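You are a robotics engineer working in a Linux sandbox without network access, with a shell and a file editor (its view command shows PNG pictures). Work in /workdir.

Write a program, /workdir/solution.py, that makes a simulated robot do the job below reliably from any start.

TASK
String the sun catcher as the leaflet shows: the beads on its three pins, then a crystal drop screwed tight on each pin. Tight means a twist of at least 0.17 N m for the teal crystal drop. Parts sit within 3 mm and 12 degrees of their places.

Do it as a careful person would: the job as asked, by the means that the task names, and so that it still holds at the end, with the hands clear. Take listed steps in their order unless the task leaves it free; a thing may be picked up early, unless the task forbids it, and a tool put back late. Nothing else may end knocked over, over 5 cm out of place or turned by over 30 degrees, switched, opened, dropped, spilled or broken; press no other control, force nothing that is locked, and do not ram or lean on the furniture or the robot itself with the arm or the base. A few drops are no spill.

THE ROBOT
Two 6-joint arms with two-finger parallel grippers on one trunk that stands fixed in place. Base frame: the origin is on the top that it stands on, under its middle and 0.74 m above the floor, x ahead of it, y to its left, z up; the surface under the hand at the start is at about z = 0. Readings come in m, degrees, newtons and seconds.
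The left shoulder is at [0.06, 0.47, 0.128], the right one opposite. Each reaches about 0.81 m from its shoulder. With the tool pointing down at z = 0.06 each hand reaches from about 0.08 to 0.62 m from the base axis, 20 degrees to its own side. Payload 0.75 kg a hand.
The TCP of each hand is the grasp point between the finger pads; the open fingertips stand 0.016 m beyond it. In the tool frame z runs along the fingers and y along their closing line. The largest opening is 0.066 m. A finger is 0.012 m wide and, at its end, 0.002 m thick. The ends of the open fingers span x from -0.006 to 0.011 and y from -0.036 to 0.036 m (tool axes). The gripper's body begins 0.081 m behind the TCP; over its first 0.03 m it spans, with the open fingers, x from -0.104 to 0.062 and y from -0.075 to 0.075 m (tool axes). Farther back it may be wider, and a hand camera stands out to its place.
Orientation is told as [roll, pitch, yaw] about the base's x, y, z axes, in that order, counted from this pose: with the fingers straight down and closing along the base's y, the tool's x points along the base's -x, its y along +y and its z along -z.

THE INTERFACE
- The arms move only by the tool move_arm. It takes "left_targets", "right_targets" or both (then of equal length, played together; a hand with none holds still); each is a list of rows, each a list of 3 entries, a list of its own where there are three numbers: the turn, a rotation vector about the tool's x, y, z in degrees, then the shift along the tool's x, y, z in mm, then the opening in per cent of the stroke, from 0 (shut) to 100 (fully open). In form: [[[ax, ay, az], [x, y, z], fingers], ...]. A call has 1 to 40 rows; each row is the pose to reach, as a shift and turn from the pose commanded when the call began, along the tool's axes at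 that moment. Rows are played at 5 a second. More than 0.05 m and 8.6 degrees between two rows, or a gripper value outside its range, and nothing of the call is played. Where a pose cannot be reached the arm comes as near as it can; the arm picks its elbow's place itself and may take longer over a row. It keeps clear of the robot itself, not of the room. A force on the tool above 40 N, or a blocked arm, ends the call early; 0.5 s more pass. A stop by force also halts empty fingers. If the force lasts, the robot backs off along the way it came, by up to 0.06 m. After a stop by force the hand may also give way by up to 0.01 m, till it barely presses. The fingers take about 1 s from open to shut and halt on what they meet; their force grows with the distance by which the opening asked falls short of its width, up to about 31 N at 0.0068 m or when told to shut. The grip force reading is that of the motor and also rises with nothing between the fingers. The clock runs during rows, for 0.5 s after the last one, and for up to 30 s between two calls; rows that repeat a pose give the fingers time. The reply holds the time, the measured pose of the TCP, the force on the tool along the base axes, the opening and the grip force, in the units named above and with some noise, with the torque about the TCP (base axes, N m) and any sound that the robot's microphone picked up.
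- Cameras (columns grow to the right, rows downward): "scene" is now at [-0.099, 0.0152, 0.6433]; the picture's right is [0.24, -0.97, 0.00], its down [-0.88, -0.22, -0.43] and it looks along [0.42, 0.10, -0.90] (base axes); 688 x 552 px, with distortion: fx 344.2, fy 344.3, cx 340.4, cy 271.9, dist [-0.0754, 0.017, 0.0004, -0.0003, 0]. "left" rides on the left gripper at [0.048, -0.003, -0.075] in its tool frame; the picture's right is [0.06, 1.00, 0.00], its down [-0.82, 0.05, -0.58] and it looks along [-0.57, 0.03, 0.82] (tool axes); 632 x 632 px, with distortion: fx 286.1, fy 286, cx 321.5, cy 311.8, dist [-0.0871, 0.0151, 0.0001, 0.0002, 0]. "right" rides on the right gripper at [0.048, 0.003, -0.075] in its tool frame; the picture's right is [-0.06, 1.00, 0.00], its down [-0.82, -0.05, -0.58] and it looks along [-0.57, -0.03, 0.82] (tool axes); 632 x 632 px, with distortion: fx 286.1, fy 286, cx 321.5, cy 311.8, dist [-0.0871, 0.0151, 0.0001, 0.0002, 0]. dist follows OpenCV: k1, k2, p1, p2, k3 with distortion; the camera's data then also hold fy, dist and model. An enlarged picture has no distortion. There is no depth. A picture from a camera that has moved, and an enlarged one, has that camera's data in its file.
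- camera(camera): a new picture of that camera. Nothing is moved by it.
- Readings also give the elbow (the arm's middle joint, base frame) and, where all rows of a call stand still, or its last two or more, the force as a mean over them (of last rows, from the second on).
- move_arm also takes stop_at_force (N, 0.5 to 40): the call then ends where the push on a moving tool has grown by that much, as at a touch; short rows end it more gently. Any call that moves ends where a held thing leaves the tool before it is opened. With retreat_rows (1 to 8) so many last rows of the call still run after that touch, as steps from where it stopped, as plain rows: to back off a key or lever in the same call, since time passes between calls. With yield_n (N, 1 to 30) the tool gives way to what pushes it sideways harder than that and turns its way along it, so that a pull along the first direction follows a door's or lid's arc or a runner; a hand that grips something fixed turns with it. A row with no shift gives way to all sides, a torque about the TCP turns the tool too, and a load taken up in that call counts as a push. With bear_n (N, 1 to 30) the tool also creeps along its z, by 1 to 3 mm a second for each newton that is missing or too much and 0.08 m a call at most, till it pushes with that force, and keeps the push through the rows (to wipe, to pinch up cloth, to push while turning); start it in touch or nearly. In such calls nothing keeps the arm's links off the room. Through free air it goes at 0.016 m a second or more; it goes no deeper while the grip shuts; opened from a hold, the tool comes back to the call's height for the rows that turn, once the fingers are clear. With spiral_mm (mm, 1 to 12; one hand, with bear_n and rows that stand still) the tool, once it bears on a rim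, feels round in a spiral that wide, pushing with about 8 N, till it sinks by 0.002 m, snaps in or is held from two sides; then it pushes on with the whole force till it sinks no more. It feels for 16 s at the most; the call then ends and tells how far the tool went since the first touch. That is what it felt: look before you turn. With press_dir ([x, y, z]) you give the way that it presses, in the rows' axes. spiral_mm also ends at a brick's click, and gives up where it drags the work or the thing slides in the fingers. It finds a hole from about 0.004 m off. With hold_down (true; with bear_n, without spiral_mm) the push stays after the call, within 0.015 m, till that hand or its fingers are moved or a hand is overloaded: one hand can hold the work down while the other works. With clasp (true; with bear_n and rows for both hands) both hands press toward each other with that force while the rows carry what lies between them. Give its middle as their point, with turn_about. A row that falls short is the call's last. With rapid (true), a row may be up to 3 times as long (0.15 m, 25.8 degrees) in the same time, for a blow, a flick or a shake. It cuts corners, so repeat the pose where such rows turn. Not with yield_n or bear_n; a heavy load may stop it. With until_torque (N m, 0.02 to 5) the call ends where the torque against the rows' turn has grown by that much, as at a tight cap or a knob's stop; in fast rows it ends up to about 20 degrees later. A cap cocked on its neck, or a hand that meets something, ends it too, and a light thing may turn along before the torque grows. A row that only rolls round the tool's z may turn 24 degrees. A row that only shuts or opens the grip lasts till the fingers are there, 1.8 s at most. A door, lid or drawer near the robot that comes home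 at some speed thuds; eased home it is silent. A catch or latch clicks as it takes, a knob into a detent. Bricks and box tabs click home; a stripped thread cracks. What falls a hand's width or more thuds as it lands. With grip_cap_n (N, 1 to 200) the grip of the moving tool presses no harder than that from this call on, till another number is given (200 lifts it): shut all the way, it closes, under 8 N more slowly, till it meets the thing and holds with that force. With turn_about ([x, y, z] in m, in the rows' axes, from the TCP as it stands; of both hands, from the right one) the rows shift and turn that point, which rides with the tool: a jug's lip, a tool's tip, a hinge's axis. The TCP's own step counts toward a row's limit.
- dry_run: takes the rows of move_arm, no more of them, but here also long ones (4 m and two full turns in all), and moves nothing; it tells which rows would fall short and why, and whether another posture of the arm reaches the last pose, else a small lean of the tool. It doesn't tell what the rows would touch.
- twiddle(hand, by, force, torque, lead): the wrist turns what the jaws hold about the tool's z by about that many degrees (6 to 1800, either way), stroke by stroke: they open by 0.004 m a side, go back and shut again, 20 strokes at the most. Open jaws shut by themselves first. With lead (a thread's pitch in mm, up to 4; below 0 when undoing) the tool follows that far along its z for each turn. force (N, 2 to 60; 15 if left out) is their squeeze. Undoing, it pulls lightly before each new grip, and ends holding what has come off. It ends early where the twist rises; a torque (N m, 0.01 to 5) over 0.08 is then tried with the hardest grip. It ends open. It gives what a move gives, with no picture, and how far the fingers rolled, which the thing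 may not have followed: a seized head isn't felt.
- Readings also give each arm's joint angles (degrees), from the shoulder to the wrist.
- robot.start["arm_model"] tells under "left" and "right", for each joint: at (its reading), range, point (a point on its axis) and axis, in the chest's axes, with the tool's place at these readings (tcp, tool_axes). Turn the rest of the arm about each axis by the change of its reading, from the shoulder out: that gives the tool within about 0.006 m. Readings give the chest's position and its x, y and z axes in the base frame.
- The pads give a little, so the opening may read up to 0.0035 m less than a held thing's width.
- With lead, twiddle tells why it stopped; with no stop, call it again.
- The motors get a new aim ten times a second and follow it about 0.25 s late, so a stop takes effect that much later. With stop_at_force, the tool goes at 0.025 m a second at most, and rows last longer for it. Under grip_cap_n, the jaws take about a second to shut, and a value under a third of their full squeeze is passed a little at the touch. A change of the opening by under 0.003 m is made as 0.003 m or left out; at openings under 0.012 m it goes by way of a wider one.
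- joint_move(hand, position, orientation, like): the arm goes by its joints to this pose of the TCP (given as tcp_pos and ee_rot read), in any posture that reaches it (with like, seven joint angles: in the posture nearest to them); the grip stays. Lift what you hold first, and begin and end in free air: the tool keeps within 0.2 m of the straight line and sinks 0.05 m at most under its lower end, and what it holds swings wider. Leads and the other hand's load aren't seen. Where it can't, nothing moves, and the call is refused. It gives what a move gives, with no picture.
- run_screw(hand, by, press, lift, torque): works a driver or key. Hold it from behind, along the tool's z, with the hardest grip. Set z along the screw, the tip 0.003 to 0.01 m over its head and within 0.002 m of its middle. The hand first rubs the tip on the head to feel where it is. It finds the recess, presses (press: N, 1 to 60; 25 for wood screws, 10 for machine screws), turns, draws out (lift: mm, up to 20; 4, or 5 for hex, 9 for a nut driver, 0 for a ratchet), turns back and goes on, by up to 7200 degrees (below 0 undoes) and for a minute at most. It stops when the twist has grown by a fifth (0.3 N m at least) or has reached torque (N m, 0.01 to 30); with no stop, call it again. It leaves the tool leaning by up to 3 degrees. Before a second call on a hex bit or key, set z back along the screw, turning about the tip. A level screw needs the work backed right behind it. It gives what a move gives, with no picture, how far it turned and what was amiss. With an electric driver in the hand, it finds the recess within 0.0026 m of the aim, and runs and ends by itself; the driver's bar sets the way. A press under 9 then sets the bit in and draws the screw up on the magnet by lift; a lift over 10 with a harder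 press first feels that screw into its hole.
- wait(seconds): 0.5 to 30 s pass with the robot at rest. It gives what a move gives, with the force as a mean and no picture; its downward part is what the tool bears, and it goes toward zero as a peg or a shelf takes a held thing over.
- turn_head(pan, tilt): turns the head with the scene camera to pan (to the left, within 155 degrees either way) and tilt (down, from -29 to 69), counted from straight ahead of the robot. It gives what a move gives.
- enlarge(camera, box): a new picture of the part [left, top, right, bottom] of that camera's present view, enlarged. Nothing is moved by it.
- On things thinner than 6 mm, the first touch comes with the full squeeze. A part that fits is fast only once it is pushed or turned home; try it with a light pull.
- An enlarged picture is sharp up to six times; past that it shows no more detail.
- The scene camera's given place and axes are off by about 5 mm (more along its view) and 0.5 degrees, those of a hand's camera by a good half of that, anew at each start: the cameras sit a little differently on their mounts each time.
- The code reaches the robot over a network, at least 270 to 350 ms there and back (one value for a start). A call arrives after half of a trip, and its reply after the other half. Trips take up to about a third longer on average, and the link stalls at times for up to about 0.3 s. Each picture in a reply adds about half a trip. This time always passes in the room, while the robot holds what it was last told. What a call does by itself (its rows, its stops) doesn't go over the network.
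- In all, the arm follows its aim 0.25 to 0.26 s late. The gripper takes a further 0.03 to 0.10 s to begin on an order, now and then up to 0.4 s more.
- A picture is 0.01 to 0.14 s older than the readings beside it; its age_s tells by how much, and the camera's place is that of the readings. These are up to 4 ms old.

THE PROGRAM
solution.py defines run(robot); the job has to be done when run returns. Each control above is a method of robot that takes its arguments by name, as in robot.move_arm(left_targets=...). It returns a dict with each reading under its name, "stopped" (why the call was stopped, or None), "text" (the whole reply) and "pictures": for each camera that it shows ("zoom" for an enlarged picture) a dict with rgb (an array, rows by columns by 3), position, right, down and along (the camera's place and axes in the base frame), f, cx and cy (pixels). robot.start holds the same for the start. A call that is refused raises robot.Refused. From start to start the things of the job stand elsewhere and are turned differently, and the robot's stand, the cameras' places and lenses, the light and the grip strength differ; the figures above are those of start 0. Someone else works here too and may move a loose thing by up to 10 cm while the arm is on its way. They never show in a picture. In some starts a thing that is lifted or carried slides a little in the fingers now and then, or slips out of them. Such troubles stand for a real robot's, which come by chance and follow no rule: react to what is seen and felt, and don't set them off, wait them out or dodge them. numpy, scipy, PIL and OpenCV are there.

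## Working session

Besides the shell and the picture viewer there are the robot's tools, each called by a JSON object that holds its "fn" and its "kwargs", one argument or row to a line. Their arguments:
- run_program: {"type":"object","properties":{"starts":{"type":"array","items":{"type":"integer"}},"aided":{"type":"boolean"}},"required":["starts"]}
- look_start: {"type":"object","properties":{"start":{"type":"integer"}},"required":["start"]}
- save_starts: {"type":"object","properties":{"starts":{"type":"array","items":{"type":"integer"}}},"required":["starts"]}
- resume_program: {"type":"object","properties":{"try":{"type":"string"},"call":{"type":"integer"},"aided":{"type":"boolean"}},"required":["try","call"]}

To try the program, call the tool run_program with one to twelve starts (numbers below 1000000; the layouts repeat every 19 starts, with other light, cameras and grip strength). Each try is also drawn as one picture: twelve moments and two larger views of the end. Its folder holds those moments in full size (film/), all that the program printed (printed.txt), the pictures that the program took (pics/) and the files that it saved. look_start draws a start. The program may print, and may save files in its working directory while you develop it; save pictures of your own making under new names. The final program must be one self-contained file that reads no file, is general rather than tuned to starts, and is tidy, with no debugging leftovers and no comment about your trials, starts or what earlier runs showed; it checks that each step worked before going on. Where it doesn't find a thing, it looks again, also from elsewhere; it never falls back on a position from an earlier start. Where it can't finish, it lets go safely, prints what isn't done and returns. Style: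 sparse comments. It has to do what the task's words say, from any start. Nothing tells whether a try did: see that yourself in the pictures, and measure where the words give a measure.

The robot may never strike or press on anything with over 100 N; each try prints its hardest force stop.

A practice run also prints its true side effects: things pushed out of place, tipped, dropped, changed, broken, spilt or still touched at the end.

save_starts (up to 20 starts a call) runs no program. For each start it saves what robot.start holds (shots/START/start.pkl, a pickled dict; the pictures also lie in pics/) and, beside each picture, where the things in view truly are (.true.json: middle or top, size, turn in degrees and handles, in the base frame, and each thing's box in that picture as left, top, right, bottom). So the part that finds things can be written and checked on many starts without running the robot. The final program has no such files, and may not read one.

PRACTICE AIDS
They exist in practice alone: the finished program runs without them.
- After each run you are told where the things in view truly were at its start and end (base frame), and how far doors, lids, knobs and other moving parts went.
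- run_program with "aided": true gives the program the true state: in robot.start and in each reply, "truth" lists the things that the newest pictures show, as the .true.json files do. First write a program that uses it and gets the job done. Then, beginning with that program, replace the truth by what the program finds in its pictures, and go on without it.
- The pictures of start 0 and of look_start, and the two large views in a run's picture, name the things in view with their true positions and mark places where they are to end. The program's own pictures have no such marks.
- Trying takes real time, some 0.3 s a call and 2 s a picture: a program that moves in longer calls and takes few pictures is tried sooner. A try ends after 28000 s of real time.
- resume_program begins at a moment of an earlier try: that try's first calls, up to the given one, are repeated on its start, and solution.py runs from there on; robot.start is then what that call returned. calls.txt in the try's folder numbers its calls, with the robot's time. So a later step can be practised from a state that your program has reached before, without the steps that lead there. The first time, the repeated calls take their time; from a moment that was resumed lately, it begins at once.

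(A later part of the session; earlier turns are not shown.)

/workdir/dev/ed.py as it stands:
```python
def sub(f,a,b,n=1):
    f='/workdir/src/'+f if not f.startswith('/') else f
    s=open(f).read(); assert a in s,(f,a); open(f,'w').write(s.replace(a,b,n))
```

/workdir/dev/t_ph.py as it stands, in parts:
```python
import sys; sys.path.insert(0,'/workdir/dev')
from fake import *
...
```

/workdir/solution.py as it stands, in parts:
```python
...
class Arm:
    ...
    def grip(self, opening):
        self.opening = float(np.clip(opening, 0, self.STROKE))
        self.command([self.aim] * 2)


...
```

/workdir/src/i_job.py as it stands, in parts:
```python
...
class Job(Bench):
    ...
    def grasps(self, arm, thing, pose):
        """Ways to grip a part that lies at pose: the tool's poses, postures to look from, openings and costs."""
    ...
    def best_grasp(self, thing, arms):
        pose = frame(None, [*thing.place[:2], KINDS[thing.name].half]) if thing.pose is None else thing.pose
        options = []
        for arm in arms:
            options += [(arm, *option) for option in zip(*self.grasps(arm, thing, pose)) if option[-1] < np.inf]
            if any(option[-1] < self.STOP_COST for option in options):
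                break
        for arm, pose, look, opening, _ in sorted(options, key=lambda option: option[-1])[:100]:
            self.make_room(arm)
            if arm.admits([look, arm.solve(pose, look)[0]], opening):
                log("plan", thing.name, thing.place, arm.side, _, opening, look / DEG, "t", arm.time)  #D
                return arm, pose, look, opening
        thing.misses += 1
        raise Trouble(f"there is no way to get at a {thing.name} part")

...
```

{"fn": "run_program", "kwargs": {
  "starts": [3810,3811,3812,3813,3814,3815,3816,3817,3818]
}}

```text
start 3810: the program ran to its end; ended at 436 s after 255 calls; force stops 0; side effects: none; picture: runs/034_start3810/film.png
truly, at the start (base frame, m): gold spacer bead middle [0.298, 0.223, 0.005], turned -27.0 degrees; blue barrel bead middle [0.355, 0.015, 0.01], turned -12.0 degrees; white pearl bead middle [0.127, -0.06, 0.008], turned -175.0 degrees; green faceted bead middle [0.181, 0.249, 0.008], turned 121.0 degrees; gold spacer bead middle [0.416, -0.031, 0.005], turned 65.0 degrees; red round bead middle [0.402, 0.024, 0.009], turned 150.0 degrees; white pearl bead middle [0.201, -0.111, 0.008], turned -145.0 degrees; orange faceted bead middle [0.157, 0.166, 0.01], turned -137.0 degrees; white pearl bead middle [0.042, -0.101, 0.008], turned 38.0 degrees; blue barrel bead middle [0.257, -0.14, 0.01], turned -137.0 degrees; green faceted bead middle [0.397, 0.132, 0.008], turned -62.0 degrees; gold spacer bead middle [0.317, 0.437, 0.005], turned 44.0 degrees; blue barrel bead middle [0.401, -0.257, 0.01], turned -165.0 degrees; white pearl bead middle [0.296, -0.23, 0.008], turned 91.0 degrees; green faceted bead middle [0.236, 0.192, 0.008], turned -39.0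 degrees; teal crystal drop middle [0.343, -0.195, 0.01], turned -95.0 degrees
truly, at the end (base frame, m): gold spacer bead middle [0.298, 0.223, 0.005], turned -27.0 degrees; blue barrel bead middle [0.355, 0.015, 0.01], turned -12.0 degrees; white pearl bead middle [0.127, -0.06, 0.008], turned -175.0 degrees; green faceted bead middle [0.181, 0.249, 0.008], turned 121.0 degrees; gold spacer bead middle [0.416, -0.031, 0.005], turned 65.0 degrees; red round bead middle [0.402, 0.024, 0.009], turned 150.0 degrees; white pearl bead middle [0.201, -0.111, 0.008], turned -145.0 degrees; orange faceted bead middle [0.157, 0.166, 0.01], turned -137.0 degrees; white pearl bead middle [0.122, 0.024, 0.008], turned 38.0 degrees; blue barrel bead middle [0.257, -0.14, 0.01], turned -137.0 degrees; green faceted bead middle [0.397, 0.132, 0.008], turned -62.0 degrees; gold spacer bead middle [0.317, 0.437, 0.005], turned 44.0 degrees; blue barrel bead middle [0.401, -0.257, 0.01], turned -165.0 degrees; white pearl bead middle [0.296, -0.23, 0.008], turned 91.0 degrees; green faceted bead middle [0.236, 0.192, 0.008], turned -39.0 degrees; teal crystal drop middle [0.096, 0.206, 0.019], turned 139.0 degrees

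start 3811: the program ran to its end; ended at 379 s after 247 calls; force stops 0; side effects: none; picture: runs/034_start3811/film.png
truly, at the start (base frame, m): gold spacer bead middle [0.072, 0.017, 0.005], turned -161.0 degrees; blue barrel bead middle [0.362, 0.139, 0.01], turned -100.0 degrees; white pearl bead middle [0.255, -0.288, 0.008], turned -127.0 degrees; green faceted bead middle [0.203, 0.203, 0.008], turned 77.0 degrees; gold spacer bead middle [0.192, -0.208, 0.005], turned 113.0 degrees; red round bead middle [0.155, 0.109, 0.009], turned 66.0 degrees; white pearl bead middle [0.325, 0.081, 0.008], turned 147.0 degrees; orange faceted bead middle [0.376, 0.297, 0.01], turned -69.0 degrees; white pearl bead middle [0.27, -0.13, 0.008], turned -68.0 degrees; blue barrel bead middle [0.378, -0.015, 0.01], turned 3.0 degrees; green faceted bead middle [0.165, 0.161, 0.008], turned -10.0 degrees; gold spacer bead middle [0.278, 0.259, 0.005], turned -143.0 degrees; blue barrel bead middle [0.334, -0.298, 0.01], turned 108.0 degrees; white pearl bead middle [0.17, -0.252, 0.008], turned 126.0 degrees; green faceted bead middle [0.146, 0.005, 0.008], turned 107.0 degrees; teal crystal drop middle [0.221, -0.119, 0.01], turned 60.0 degrees
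truly, at the end (base frame, m): gold spacer bead middle [0.072, 0.017, 0.005], turned -161.0 degrees; blue barrel bead middle [0.362, 0.139, 0.01], turned -100.0 degrees; white pearl bead middle [0.255, -0.288, 0.008], turned -127.0 degrees; green faceted bead middle [0.203, 0.203, 0.008], turned 77.0 degrees; gold spacer bead middle [0.192, -0.208, 0.005], turned 113.0 degrees; red round bead middle [0.155, 0.109, 0.009], turned 66.0 degrees; white pearl bead middle [0.325, 0.081, 0.008], turned 147.0 degrees; orange faceted bead middle [0.376, 0.297, 0.01], turned -69.0 degrees; white pearl bead middle [0.27, -0.13, 0.008], turned -68.0 degrees; blue barrel bead middle [0.378, -0.015, 0.01], turned 3.0 degrees; green faceted bead middle [0.165, 0.161, 0.008], turned -10.0 degrees; gold spacer bead middle [0.278, 0.259, 0.005], turned -143.0 degrees; blue barrel bead middle [0.334, -0.298, 0.01], turned 108.0 degrees; white pearl bead middle [0.17, -0.252, 0.008], turned 126.0 degrees; green faceted bead middle [0.146, 0.005, 0.008], turned 107.0 degrees; teal crystal drop middle [0.104, 0.212, 0.019], turned 168.0 degrees

start 3812: the program ran to its end; ended at 423 s after 257 calls; force stops 0; side effects: none; picture: runs/034_start3812/film.png
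truly, at the start (base frame, m): gold spacer bead middle [0.214, 0.014, 0.005], turned -75.0 degrees; blue barrel bead middle [0.41, 0.368, 0.01], turned -120.0 degrees; white pearl bead middle [0.408, -0.23, 0.008], turned -63.0 degrees; green faceted bead middle [0.185, -0.046, 0.008], turned -61.0 degrees; gold spacer bead middle [0.209, -0.12, 0.005], turned -85.0 degrees; red round bead middle [0.31, 0.267, 0.009], turned 125.0 degrees; white pearl bead middle [0.191, 0.094, 0.008], turned 67.0 degrees; orange faceted bead middle [0.252, 0.288, 0.01], turned -165.0 degrees; white pearl bead middle [0.196, -0.182, 0.008], turned -126.0 degrees; blue barrel bead middle [0.371, 0.003, 0.01], turned -166.0 degrees; green faceted bead middle [0.163, 0.203, 0.008], turned 151.0 degrees; gold spacer bead middle [0.429, 0.248, 0.005], turned 179.0 degrees; blue barrel bead middle [0.361, -0.123, 0.01], turned -170.0 degrees; white pearl bead middle [0.411, -0.08, 0.008], turned -141.0 degrees; green faceted bead middle [0.101, 0.048, 0.008], turned -88.0 degrees; teal crystal drop middle [0.15, -0.12, 0.01], turned -159.0 degrees
truly, at the end (base frame, m): gold spacer bead middle [0.214, 0.014, 0.005], turned -75.0 degrees; blue barrel bead middle [0.41, 0.368, 0.01], turned -120.0 degrees; white pearl bead middle [0.408, -0.23, 0.008], turned -63.0 degrees; green faceted bead middle [0.185, -0.046, 0.008], turned -61.0 degrees; gold spacer bead middle [0.209, -0.12, 0.005], turned -85.0 degrees; red round bead middle [0.31, 0.267, 0.009], turned 125.0 degrees; white pearl bead middle [0.191, 0.094, 0.008], turned 67.0 degrees; orange faceted bead middle [0.252, 0.288, 0.01], turned -165.0 degrees; white pearl bead middle [0.196, -0.182, 0.008], turned -126.0 degrees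; blue barrel bead middle [0.371, 0.003, 0.01], turned -166.0 degrees; green faceted bead middle [0.163, 0.203, 0.008], turned 151.0 degrees; gold spacer bead middle [0.429, 0.248, 0.005], turned 179.0 degrees; blue barrel bead middle [0.361, -0.123, 0.01], turned -170.0 degrees; white pearl bead middle [0.411, -0.08, 0.008], turned -141.0 degrees; green faceted bead middle [0.13, 0.056, 0.008], turned -73.0 degrees; teal crystal drop middle [0.101, 0.148, 0.019], turned 15.0 degrees

start 3813: the program ran to its end; ended at 489 s after 288 calls; force stops 0; side effects: none; picture: runs/034_start3813/film.png
truly, at the start (base frame, m): gold spacer bead middle [0.493, 0.362, 0.005], turned -50.0 degrees; blue barrel bead middle [0.202, 0.154, 0.01], turned -165.0 degrees; white pearl bead middle [0.076, -0.026, 0.008], turned 14.0 degrees; green faceted bead middle [0.124, -0.061, 0.008], turned 101.0 degrees; gold spacer bead middle [0.19, 0.115, 0.005], turned -1.0 degrees; red round bead middle [0.211, -0.019, 0.009], turned -55.0 degrees; white pearl bead middle [0.135, -0.16, 0.008], turned 65.0 degrees; orange faceted bead middle [0.447, 0.289, 0.01], turned 5.0 degrees; white pearl bead middle [0.411, 0.015, 0.008], turned -7.0 degrees; blue barrel bead middle [0.151, -0.01, 0.01], turned 93.0 degrees; green faceted bead middle [0.109, 0.119, 0.008], turned 134.0 degrees; gold spacer bead middle [0.252, 0.388, 0.005], turned -159.0 degrees; blue barrel bead middle [0.157, -0.114, 0.01], turned 120.0 degrees; white pearl bead middle [0.213, -0.122, 0.008], turned 156.0 degrees; green faceted bead middle [0.242, 0.285, 0.008], turned -45.0 degrees; teal crystal drop middle [0.047, -0.073, 0.01], turned 20.0 degrees
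truly, at the end (base frame, m): gold spacer bead middle [0.493, 0.362, 0.005], turned -50.0 degrees; blue barrel bead middle [0.202, 0.154, 0.01], turned -165.0 degrees; white pearl bead middle [0.131, 0.058, 0.008], turned 28.0 degrees; green faceted bead middle [0.124, -0.061, 0.008], turned 101.0 degrees; gold spacer bead middle [0.19, 0.115, 0.005], turned -1.0 degrees; red round bead middle [0.211, -0.019, 0.009], turned -55.0 degrees; white pearl bead middle [0.135, -0.16, 0.008], turned 65.0 degrees; orange faceted bead middle [0.447, 0.289, 0.01], turned 5.0 degrees; white pearl bead middle [0.411, 0.015, 0.008], turned -7.0 degrees; blue barrel bead middle [0.151, -0.01, 0.01], turned 93.0 degrees; green faceted bead middle [0.109, 0.119, 0.008], turned 134.0 degrees; gold spacer bead middle [0.252, 0.388, 0.005], turned -159.0 degrees; blue barrel bead middle [0.157, -0.114, 0.01], turned 120.0 degrees; white pearl bead middle [0.213, -0.122, 0.008], turned 156.0 degrees; green faceted bead middle [0.242, 0.285, 0.008], turned -45.0 degrees; teal crystal drop middle [0.101, 0.211, 0.019], turned 171.0 degrees

start 3814: the program ran to its end; ended at 394 s after 235 calls; force stops 0; side effects: none; picture: runs/034_start3814/film.png
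truly, at the start (base frame, m): gold spacer bead middle [0.21, 0.308, 0.005], turned 23.0 degrees; blue barrel bead middle [0.242, 0.204, 0.01], turned 86.0 degrees; white pearl bead middle [0.211, -0.141, 0.008], turned -144.0 degrees; green faceted bead middle [0.282, 0.308, 0.008], turned 75.0 degrees; gold spacer bead middle [0.194, -0.228, 0.005], turned -21.0 degrees; red round bead middle [0.443, 0.287, 0.009], turned -111.0 degrees; white pearl bead middle [0.287, -0.125, 0.008], turned 89.0 degrees; orange faceted bead middle [0.194, 0.071, 0.01], turned -66.0 degrees; white pearl bead middle [0.402, -0.194, 0.008], turned -141.0 degrees; blue barrel bead middle [0.272, -0.199, 0.01], turned -77.0 degrees; green faceted bead middle [0.404, 0.06, 0.008], turned 137.0 degrees; gold spacer bead middle [0.365, 0.387, 0.005], turned 115.0 degrees; blue barrel bead middle [0.359, 0.015, 0.01], turned 104.0 degrees; white pearl bead middle [0.258, -0.279, 0.008], turned -171.0 degrees; green faceted bead middle [0.133, 0.087, 0.008], turned -54.0 degrees; teal crystal drop middle [0.384, -0.121, 0.01], turned 76.0 degrees
truly, at the end (base frame, m): gold spacer bead middle [0.21, 0.308, 0.005], turned 23.0 degrees; blue barrel bead middle [0.242, 0.204, 0.01], turned 86.0 degrees; white pearl bead middle [0.211, -0.141, 0.008], turned -144.0 degrees; green faceted bead middle [0.282, 0.308, 0.008], turned 75.0 degrees; gold spacer bead middle [0.194, -0.228, 0.005], turned -21.0 degrees; red round bead middle [0.443, 0.287, 0.009], turned -111.0 degrees; white pearl bead middle [0.287, -0.125, 0.008], turned 89.0 degrees; orange faceted bead middle [0.194, 0.071, 0.01], turned -66.0 degrees; white pearl bead middle [0.402, -0.194, 0.008], turned -141.0 degrees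; blue barrel bead middle [0.272, -0.199, 0.01], turned -77.0 degrees; green faceted bead middle [0.404, 0.06, 0.008], turned 137.0 degrees; gold spacer bead middle [0.365, 0.387, 0.005], turned 115.0 degrees; blue barrel bead middle [0.359, 0.015, 0.01], turned 104.0 degrees; white pearl bead middle [0.258, -0.279, 0.008], turned -171.0 degrees; green faceted bead middle [0.133, 0.087, 0.008], turned -54.0 degrees; teal crystal drop middle [0.134, -0.004, 0.019], turned -78.0 degrees

start 3815: the program ran to its end; ended at 485 s after 283 calls; force stops 0; side effects: none; picture: runs/034_start3815/film.png
truly, at the start (base frame, m): gold spacer bead middle [0.355, 0.355, 0.005], turned -123.0 degrees; blue barrel bead middle [0.266, 0.442, 0.01], turned 10.0 degrees; white pearl bead middle [0.266, 0.236, 0.008], turned 90.0 degrees; green faceted bead middle [0.311, 0.269, 0.008], turned -96.0 degrees; gold spacer bead middle [0.358, 0.138, 0.005], turned 137.0 degrees; red round bead middle [0.085, 0.086, 0.009], turned 90.0 degrees; white pearl bead middle [0.395, 0.0, 0.008], turned -94.0 degrees; orange faceted bead middle [0.104, 0.135, 0.01], turned -176.0 degrees; white pearl bead middle [0.176, -0.086, 0.008], turned -16.0 degrees; blue barrel bead middle [0.401, -0.078, 0.01], turned -171.0 degrees; green faceted bead middle [0.194, 0.143, 0.008], turned 34.0 degrees; gold spacer bead middle [0.363, 0.065, 0.005], turned -25.0 degrees; blue barrel bead middle [0.326, -0.171, 0.01], turned -24.0 degrees; white pearl bead middle [0.424, -0.119, 0.008], turned -60.0 degrees; green faceted bead middle [0.186, 0.344, 0.008], turned 164.0 degrees; teal crystal drop middle [0.253, -0.074, 0.01], turned -170.0 degrees
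truly, at the end (base frame, m): gold spacer bead middle [0.355, 0.355, 0.005], turned -123.0 degrees; blue barrel bead middle [0.266, 0.442, 0.01], turned 10.0 degrees; white pearl bead middle [0.266, 0.236, 0.008], turned 90.0 degrees; green faceted bead middle [0.311, 0.269, 0.008], turned -96.0 degrees; gold spacer bead middle [0.358, 0.138, 0.005], turned 137.0 degrees; red round bead middle [0.101, 0.058, 0.009], turned 180.0 degrees; white pearl bead middle [0.395, 0.0, 0.008], turned -94.0 degrees; orange faceted bead middle [0.104, 0.135, 0.01], turned -176.0 degrees; white pearl bead middle [0.176, -0.086, 0.008], turned -16.0 degrees; blue barrel bead middle [0.401, -0.078, 0.01], turned -171.0 degrees; green faceted bead middle [0.194, 0.143, 0.008], turned 34.0 degrees; gold spacer bead middle [0.363, 0.065, 0.005], turned -25.0 degrees; blue barrel bead middle [0.326, -0.171, 0.01], turned -24.0 degrees; white pearl bead middle [0.424, -0.119, 0.008], turned -60.0 degrees; green faceted bead middle [0.22, 0.327, 0.008], turned 149.0 degrees; teal crystal drop middle [0.158, 0.239, 0.019], turned -134.0 degrees

start 3816: the program ran to its end; ended at 609 s after 369 calls; force stops 0; side effects: none; picture: runs/034_start3816/film.png
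truly, at the start (base frame, m): gold spacer bead middle [0.494, 0.315, 0.005], turned -99.0 degrees; blue barrel bead middle [0.129, 0.366, 0.01], turned -119.0 degrees; white pearl bead middle [0.239, -0.193, 0.008], turned 17.0 degrees; green faceted bead middle [0.285, 0.225, 0.008], turned -8.0 degrees; gold spacer bead middle [0.11, -0.01, 0.005], turned 5.0 degrees; red round bead middle [0.255, 0.397, 0.009], turned 16.0 degrees; white pearl bead middle [0.04, -0.159, 0.008], turned 119.0 degrees; orange faceted bead middle [0.156, 0.266, 0.01], turned -109.0 degrees; white pearl bead middle [0.282, 0.184, 0.008], turned -35.0 degrees; blue barrel bead middle [0.33, 0.094, 0.01], turned -92.0 degrees; green faceted bead middle [0.095, 0.061, 0.008], turned -22.0 degrees; gold spacer bead middle [0.37, 0.371, 0.005], turned 106.0 degrees; blue barrel bead middle [0.123, 0.132, 0.01], turned 26.0 degrees; white pearl bead middle [0.345, -0.074, 0.008], turned 90.0 degrees; green faceted bead middle [0.266, 0.295, 0.008], turned -10.0 degrees; teal crystal drop middle [0.278, -0.239, 0.01], turned 42.0 degrees
truly, at the end (base frame, m): gold spacer bead middle [0.494, 0.315, 0.005], turned -99.0 degrees; blue barrel bead middle [0.19, 0.329, 0.01], turned -135.0 degrees; white pearl bead middle [0.239, -0.193, 0.008], turned 17.0 degrees; green faceted bead middle [0.285, 0.225, 0.008], turned -8.0 degrees; gold spacer bead middle [0.223, 0.209, 0.005], turned 34.0 degrees; red round bead middle [0.255, 0.397, 0.009], turned 16.0 degrees; white pearl bead middle [0.04, -0.159, 0.008], turned 119.0 degrees; orange faceted bead middle [0.156, 0.266, 0.01], turned -109.0 degrees; white pearl bead middle [0.282, 0.184, 0.008], turned -35.0 degrees; blue barrel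 bead middle [0.33, 0.094, 0.01], turned -92.0 degrees; green faceted bead middle [0.131, 0.058, 0.008], turned -37.0 degrees; gold spacer bead middle [0.37, 0.371, 0.005], turned 106.0 degrees; blue barrel bead middle [0.123, 0.132, 0.01], turned 26.0 degrees; white pearl bead middle [0.345, -0.074, 0.008], turned 90.0 degrees; green faceted bead middle [0.266, 0.295, 0.008], turned -10.0 degrees; teal crystal drop middle [0.341, 0.297, 0.019], turned -171.0 degrees

start 3817: the program ran to its end; ended at 476 s after 282 calls; force stops 0; side effects: none; picture: runs/034_start3817/film.png
truly, at the start (base frame, m): gold spacer bead middle [0.166, 0.325, 0.005], turned -162.0 degrees; blue barrel bead middle [0.275, 0.18, 0.01], turned -9.0 degrees; white pearl bead middle [0.202, 0.055, 0.008], turned 54.0 degrees; green faceted bead middle [0.372, 0.374, 0.008], turned 142.0 degrees; gold spacer bead middle [0.057, -0.091, 0.005], turned -73.0 degrees; red round bead middle [0.414, 0.01, 0.009], turned -106.0 degrees; white pearl bead middle [0.227, -0.152, 0.008], turned -81.0 degrees; orange faceted bead middle [0.236, 0.306, 0.01], turned 91.0 degrees; white pearl bead middle [0.126, -0.046, 0.008], turned 98.0 degrees; blue barrel bead middle [0.445, 0.128, 0.01], turned -173.0 degrees; green faceted bead middle [0.109, 0.12, 0.008], turned -103.0 degrees; gold spacer bead middle [0.243, 0.382, 0.005], turned -58.0 degrees; blue barrel bead middle [0.341, -0.262, 0.01], turned -70.0 degrees; white pearl bead middle [0.207, 0.122, 0.008], turned -165.0 degrees; green faceted bead middle [0.107, 0.001, 0.008], turned -81.0 degrees; teal crystal drop middle [0.292, -0.157, 0.01], turned -173.0 degrees
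truly, at the end (base frame, m): gold spacer bead middle [0.166, 0.325, 0.005], turned -162.0 degrees; blue barrel bead middle [0.275, 0.18, 0.01], turned -9.0 degrees; white pearl bead middle [0.202, 0.055, 0.008], turned 54.0 degrees; green faceted bead middle [0.372, 0.374, 0.008], turned 142.0 degrees; gold spacer bead middle [0.163, 0.183, 0.005], turned -41.0 degrees; red round bead middle [0.414, 0.01, 0.009], turned -106.0 degrees; white pearl bead middle [0.227, -0.152, 0.008], turned -81.0 degrees; orange faceted bead middle [0.236, 0.306, 0.01], turned 91.0 degrees; white pearl bead middle [0.126, -0.046, 0.008], turned 98.0 degrees; blue barrel bead middle [0.445, 0.128, 0.01], turned -173.0 degrees; green faceted bead middle [0.109, 0.12, 0.008], turned -103.0 degrees; gold spacer bead middle [0.243, 0.382, 0.005], turned -58.0 degrees; blue barrel bead middle [0.341, -0.262, 0.01], turned -70.0 degrees; white pearl bead middle [0.207, 0.122, 0.008], turned -165.0 degrees; green faceted bead middle [0.104, 0.062, 0.008], turned -51.0 degrees; teal crystal drop middle [0.219, 0.242, 0.019], turned -120.0 degrees

start 3818: the program ran to its end; ended at 509 s after 364 calls; force stops 0; side effects: none; picture: runs/034_start3818/film.png
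truly, at the start (base frame, m): gold spacer bead middle [0.08, 0.242, 0.005], turned -169.0 degrees; blue barrel bead middle [0.296, 0.302, 0.01], turned 51.0 degrees; white pearl bead middle [0.269, -0.132, 0.008], turned -92.0 degrees; green faceted bead middle [0.237, 0.294, 0.008], turned -61.0 degrees; gold spacer bead middle [0.151, -0.159, 0.005], turned -39.0 degrees; red round bead middle [0.397, 0.427, 0.009], turned 106.0 degrees; white pearl bead middle [0.388, -0.082, 0.008], turned 164.0 degrees; orange faceted bead middle [0.311, 0.382, 0.01], turned -144.0 degrees; white pearl bead middle [0.281, -0.015, 0.008], turned 127.0 degrees; blue barrel bead middle [0.381, 0.207, 0.01], turned -95.0 degrees; green faceted bead middle [0.163, 0.25, 0.008], turned 113.0 degrees; gold spacer bead middle [0.161, 0.344, 0.005], turned -93.0 degrees; blue barrel bead middle [0.167, 0.151, 0.01], turned -32.0 degrees; white pearl bead middle [0.107, 0.156, 0.008], turned 100.0 degrees; green faceted bead middle [0.077, 0.326, 0.008], turned -88.0 degrees; teal crystal drop middle [0.425, -0.029, 0.01], turned 38.0 degrees
truly, at the end (base frame, m): gold spacer bead middle [0.08, 0.242, 0.005], turned -169.0 degrees; blue barrel bead middle [0.296, 0.302, 0.01], turned 51.0 degrees; white pearl bead middle [0.269, -0.132, 0.008], turned -92.0 degrees; green faceted bead middle [0.237, 0.294, 0.008], turned -61.0 degrees; gold spacer bead middle [0.151, -0.159, 0.005], turned -39.0 degrees; red round bead middle [0.397, 0.427, 0.009], turned 106.0 degrees; white pearl bead middle [0.388, -0.082, 0.008], turned 164.0 degrees; orange faceted bead middle [0.311, 0.382, 0.01], turned -144.0 degrees; white pearl bead middle [0.281, -0.015, 0.008], turned 127.0 degrees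; blue barrel bead middle [0.381, 0.207, 0.01], turned -95.0 degrees; green faceted bead middle [0.163, 0.25, 0.008], turned 113.0 degrees; gold spacer bead middle [0.186, 0.332, 0.005], turned -108.0 degrees; blue barrel bead middle [0.167, 0.151, 0.01], turned -32.0 degrees; white pearl bead middle [0.107, 0.156, 0.008], turned 100.0 degrees; green faceted bead middle [0.129, 0.092, 0.008], turned -123.0 degrees; teal crystal drop middle [0.128, 0.001, 0.019], turned -75.0 degrees
```

```bash
cd /workdir; for s in 3810 3811 3812 3813 3814 3815 3816 3817 3818; do f=$(ls -d runs/*_start$s | tail -1)/printed.txt; echo "== $s $(grep -E '^RES' $f | cut -c5- | sed 's/True True/ok/' | tr '\n' ';')"; grep -E "Trouble|^ short|out of reach|Traceback" $f | cut -c1-200; done
```

```text
== 3810 white 54,-96 ok 36s;teal 78,118 ok 68s;teal 187,-41 ok 116s;teal 357,-184 ok 133s;
== 3811 teal 219,-122 ok 114s;teal 160,306 ok 97s;teal 157,384 ok 76s;
== 3812 green 105,52 ok 33s;teal 159,-115 ok 85s;teal 273,218 ok 113s;teal 390,83 ok 109s;
== 3813 white 78,-24 ok 63s;teal 45,-73 ok 111s;teal 281,204 ok 116s;teal 371,73 ok 110s;
Trouble: a white part is not where it was seen.
== 3814 teal 96,235 ok 82s;teal 138,333 ok 111s;teal 391,-118 ok 118s;
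Trouble: a teal part is not where it was seen.
== 3815 red 86,89 ok 38s;teal 201,39 ok 113s;teal 260,-71 ok 139s;green 186,348 ok 31s;teal 466,396 ok 80s;
== 3816 gold 111,-7 ok 59s;green 97,65 ok 31s;teal 96,-66 ok 142s;teal 97,272 ok 103s;teal 279,-239 ok 120s;blue 132,372 ok 67s;
Trouble: a gold part is not where it was seen.
== 3817 gold 52,-90 ok 43s;green 104,1 ok 33s;teal 160,3 ok 106s;teal 293,-159 ok 138s;teal 391,316 ok 74s;
== 3818 green 83,328 ok 77s;gold 166,343 ok 30s;teal 429,-34 ok 121s;teal 432,128 ok 123s;teal 440,527 ok 81s;
Trouble: a green part is not where it was seen.
```

```bash
cd /workdir; grep -E "TARGET|Trouble|^plan|^put|^dry" runs/034_start3818/printed.txt | cut -c1-150 | awk '/^dry/{n++; last=$0; next} {if(n) print "  [" n " dry] " last; n=0; print}' | head -24; for s in runs/03[34]_start38*; do echo -n "$(basename $s | cut -c10-):$(grep -c '^dry' $s/printed.txt) "; done
```

```text
TARGET green [ 83.2 328.4   8. ]
plan green [ 83.2 328.4   8. ] left 8.95 34.0 [ 83.1 -21.5 148.3  -3.   64.2  -4.1] t 73.7
Trouble: a green part is not where it was seen.
  [31 dry] dry left hand would fall short: row 4, 6 (row 4: the arm would meet the robot's body; short by 0.011 m and 0.0 degrees; no clear postu
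plan green [141.5 337.8   8. ] left 22.74 34.0 [ 28.3   3.8 134.8  17.   81.4  20.8] t 88.4
  [21 dry] dry left hand would fall short: row 4, 6 (row 4: the arm would meet the robot's body; short by 0.006 m and 0.0 degrees; no clear postu
plan green [139.2 334.5   7.4] left 12.49 34.0 [ 77.5 -17.9 146.4 -14.2  65.7 146.2] t 105.5
  [13 dry] dry left hand would fall short: row 4, 5, 6 (row 4: the arm would meet the robot's body; short by 0.036 m and 1.0 degrees; no clear po
plan green [139.3 334.7   7.9] left 12.5 34.0 [ 77.4 -18.1 146.4 -14.2  65.8 146.2] t 119.9
put green True [130.  90.  10.] 2.42 [ 89.2  19.1 100.1 -17.9  71.6 128. ]
TARGET gold [166.2 343.4   8. ]
plan gold [165.6 341.4   8. ] left 6.68 32.0 [ 49.6 -16.7 144.2  -0.7  63.4   6.2] t 150.4
plan gold [165.3 342.    4.9] left 5.76 32.0 [ 49.6 -16.8 144.4  -0.7  63.4   6.2] t 157.2
put gold True [190. 330.  10.] 2.62 [ 49.7 -11.4 139.4  -3.6  63.5  -7.1]
TARGET teal [429.3 -33.8   8. ]
plan teal [429.2 -33.8   8. ] left 13.71 36.0 [53.2 45.7 52.5  0.6 66.  -5.4] t 180.5
plan teal [426.7 -32.9  10.1] right 24.5 36.0 [  55.2   22.7  104.3  -44.9   17.2 -122.8] t 9.5
plan teal [426.7 -32.9  10.1] right 25.25 36.0 [ 55.4  22.3 105.6 -50.8  14.5  61.9] t 227.6
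plan teal [427.5 -33.8  11.5] right 25.19 36.0 [ 55.2  22.1 105.6 -50.   14.5  60.8] t 234.2
put teal True [160.   0.  10.] 3.95 [ 59.5  16.4 114.8  65.3  41.9  70.1]
plan teal [158.2   2.4  20.6] left 0.05 36.0 [78.4 28.2 81.5 -1.6 71.3  5.4] t 195.9
plan teal [159.4   1.8  18.6] left 0.0 36.0 [78.3 28.5 81.5 -1.6 71.1  5.3] t 273.4
put teal True [130.   0.  10.] 1.11 [81.8 27.4 83.4 -1.6 69.5 -6.2]
TARGET teal [431.7 128.4   8. ]
3800:0 3801:1 3802:8 3803:0 3804:0 3805:12 3806:1 3807:0 3808:0 3809:14 3810:0 3811:16 3812:0 3813:2 3814:0 3815:0 3816:12 3817:0 3818:65 
```

```bash
cd /workdir; python3 - <<'E'
import sys; sys.path.insert(0,'/workdir/dev')
from ed import sub
sub('i_job.py','''        options = []
        for arm in arms:
            options += [(arm, *option) for option in zip(*self.grasps(arm, thing, pose)) if option[-1] < np.inf]
            if any(option[-1] < self.STOP_COST for option in options):
                break
        for arm, pose, look, opening, _ in sorted(options, key=lambda option: option[-1])[:100]:
''','''        options = [(arm, *grip) for arm in arms for grip in zip(*self.grasps(arm, thing, pose)) if grip[-1] < np.inf]
        for arm, pose, look, opening, _ in sorted(options, key=lambda option: option[-1]):
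''')
E
dev/build.sh final; cp solution.py dev/final_035.py; awk 'length>120' solution.py | wc -l; python3 -m pyflakes solution.py 2>&1 | head; grep -n -E "log\(|show\(|trace\(|#D" solution.py | head; diff dev/final_029.py solution.py | grep -c '^[<>]'
```

```text
1832 solution.py
0
python3.13: No module named pyflakes
139:            logs = cv2.GaussianBlur(np.log(self.rgb.astype(np.float32) + 25), (0, 0), 0.9)
676:        self.brightness = np.log(rgb.mean(2, dtype=np.float32) + 8)
678:        logs = np.log((rgb + np.float32(8)) / (top + np.float32(8)))
89
```

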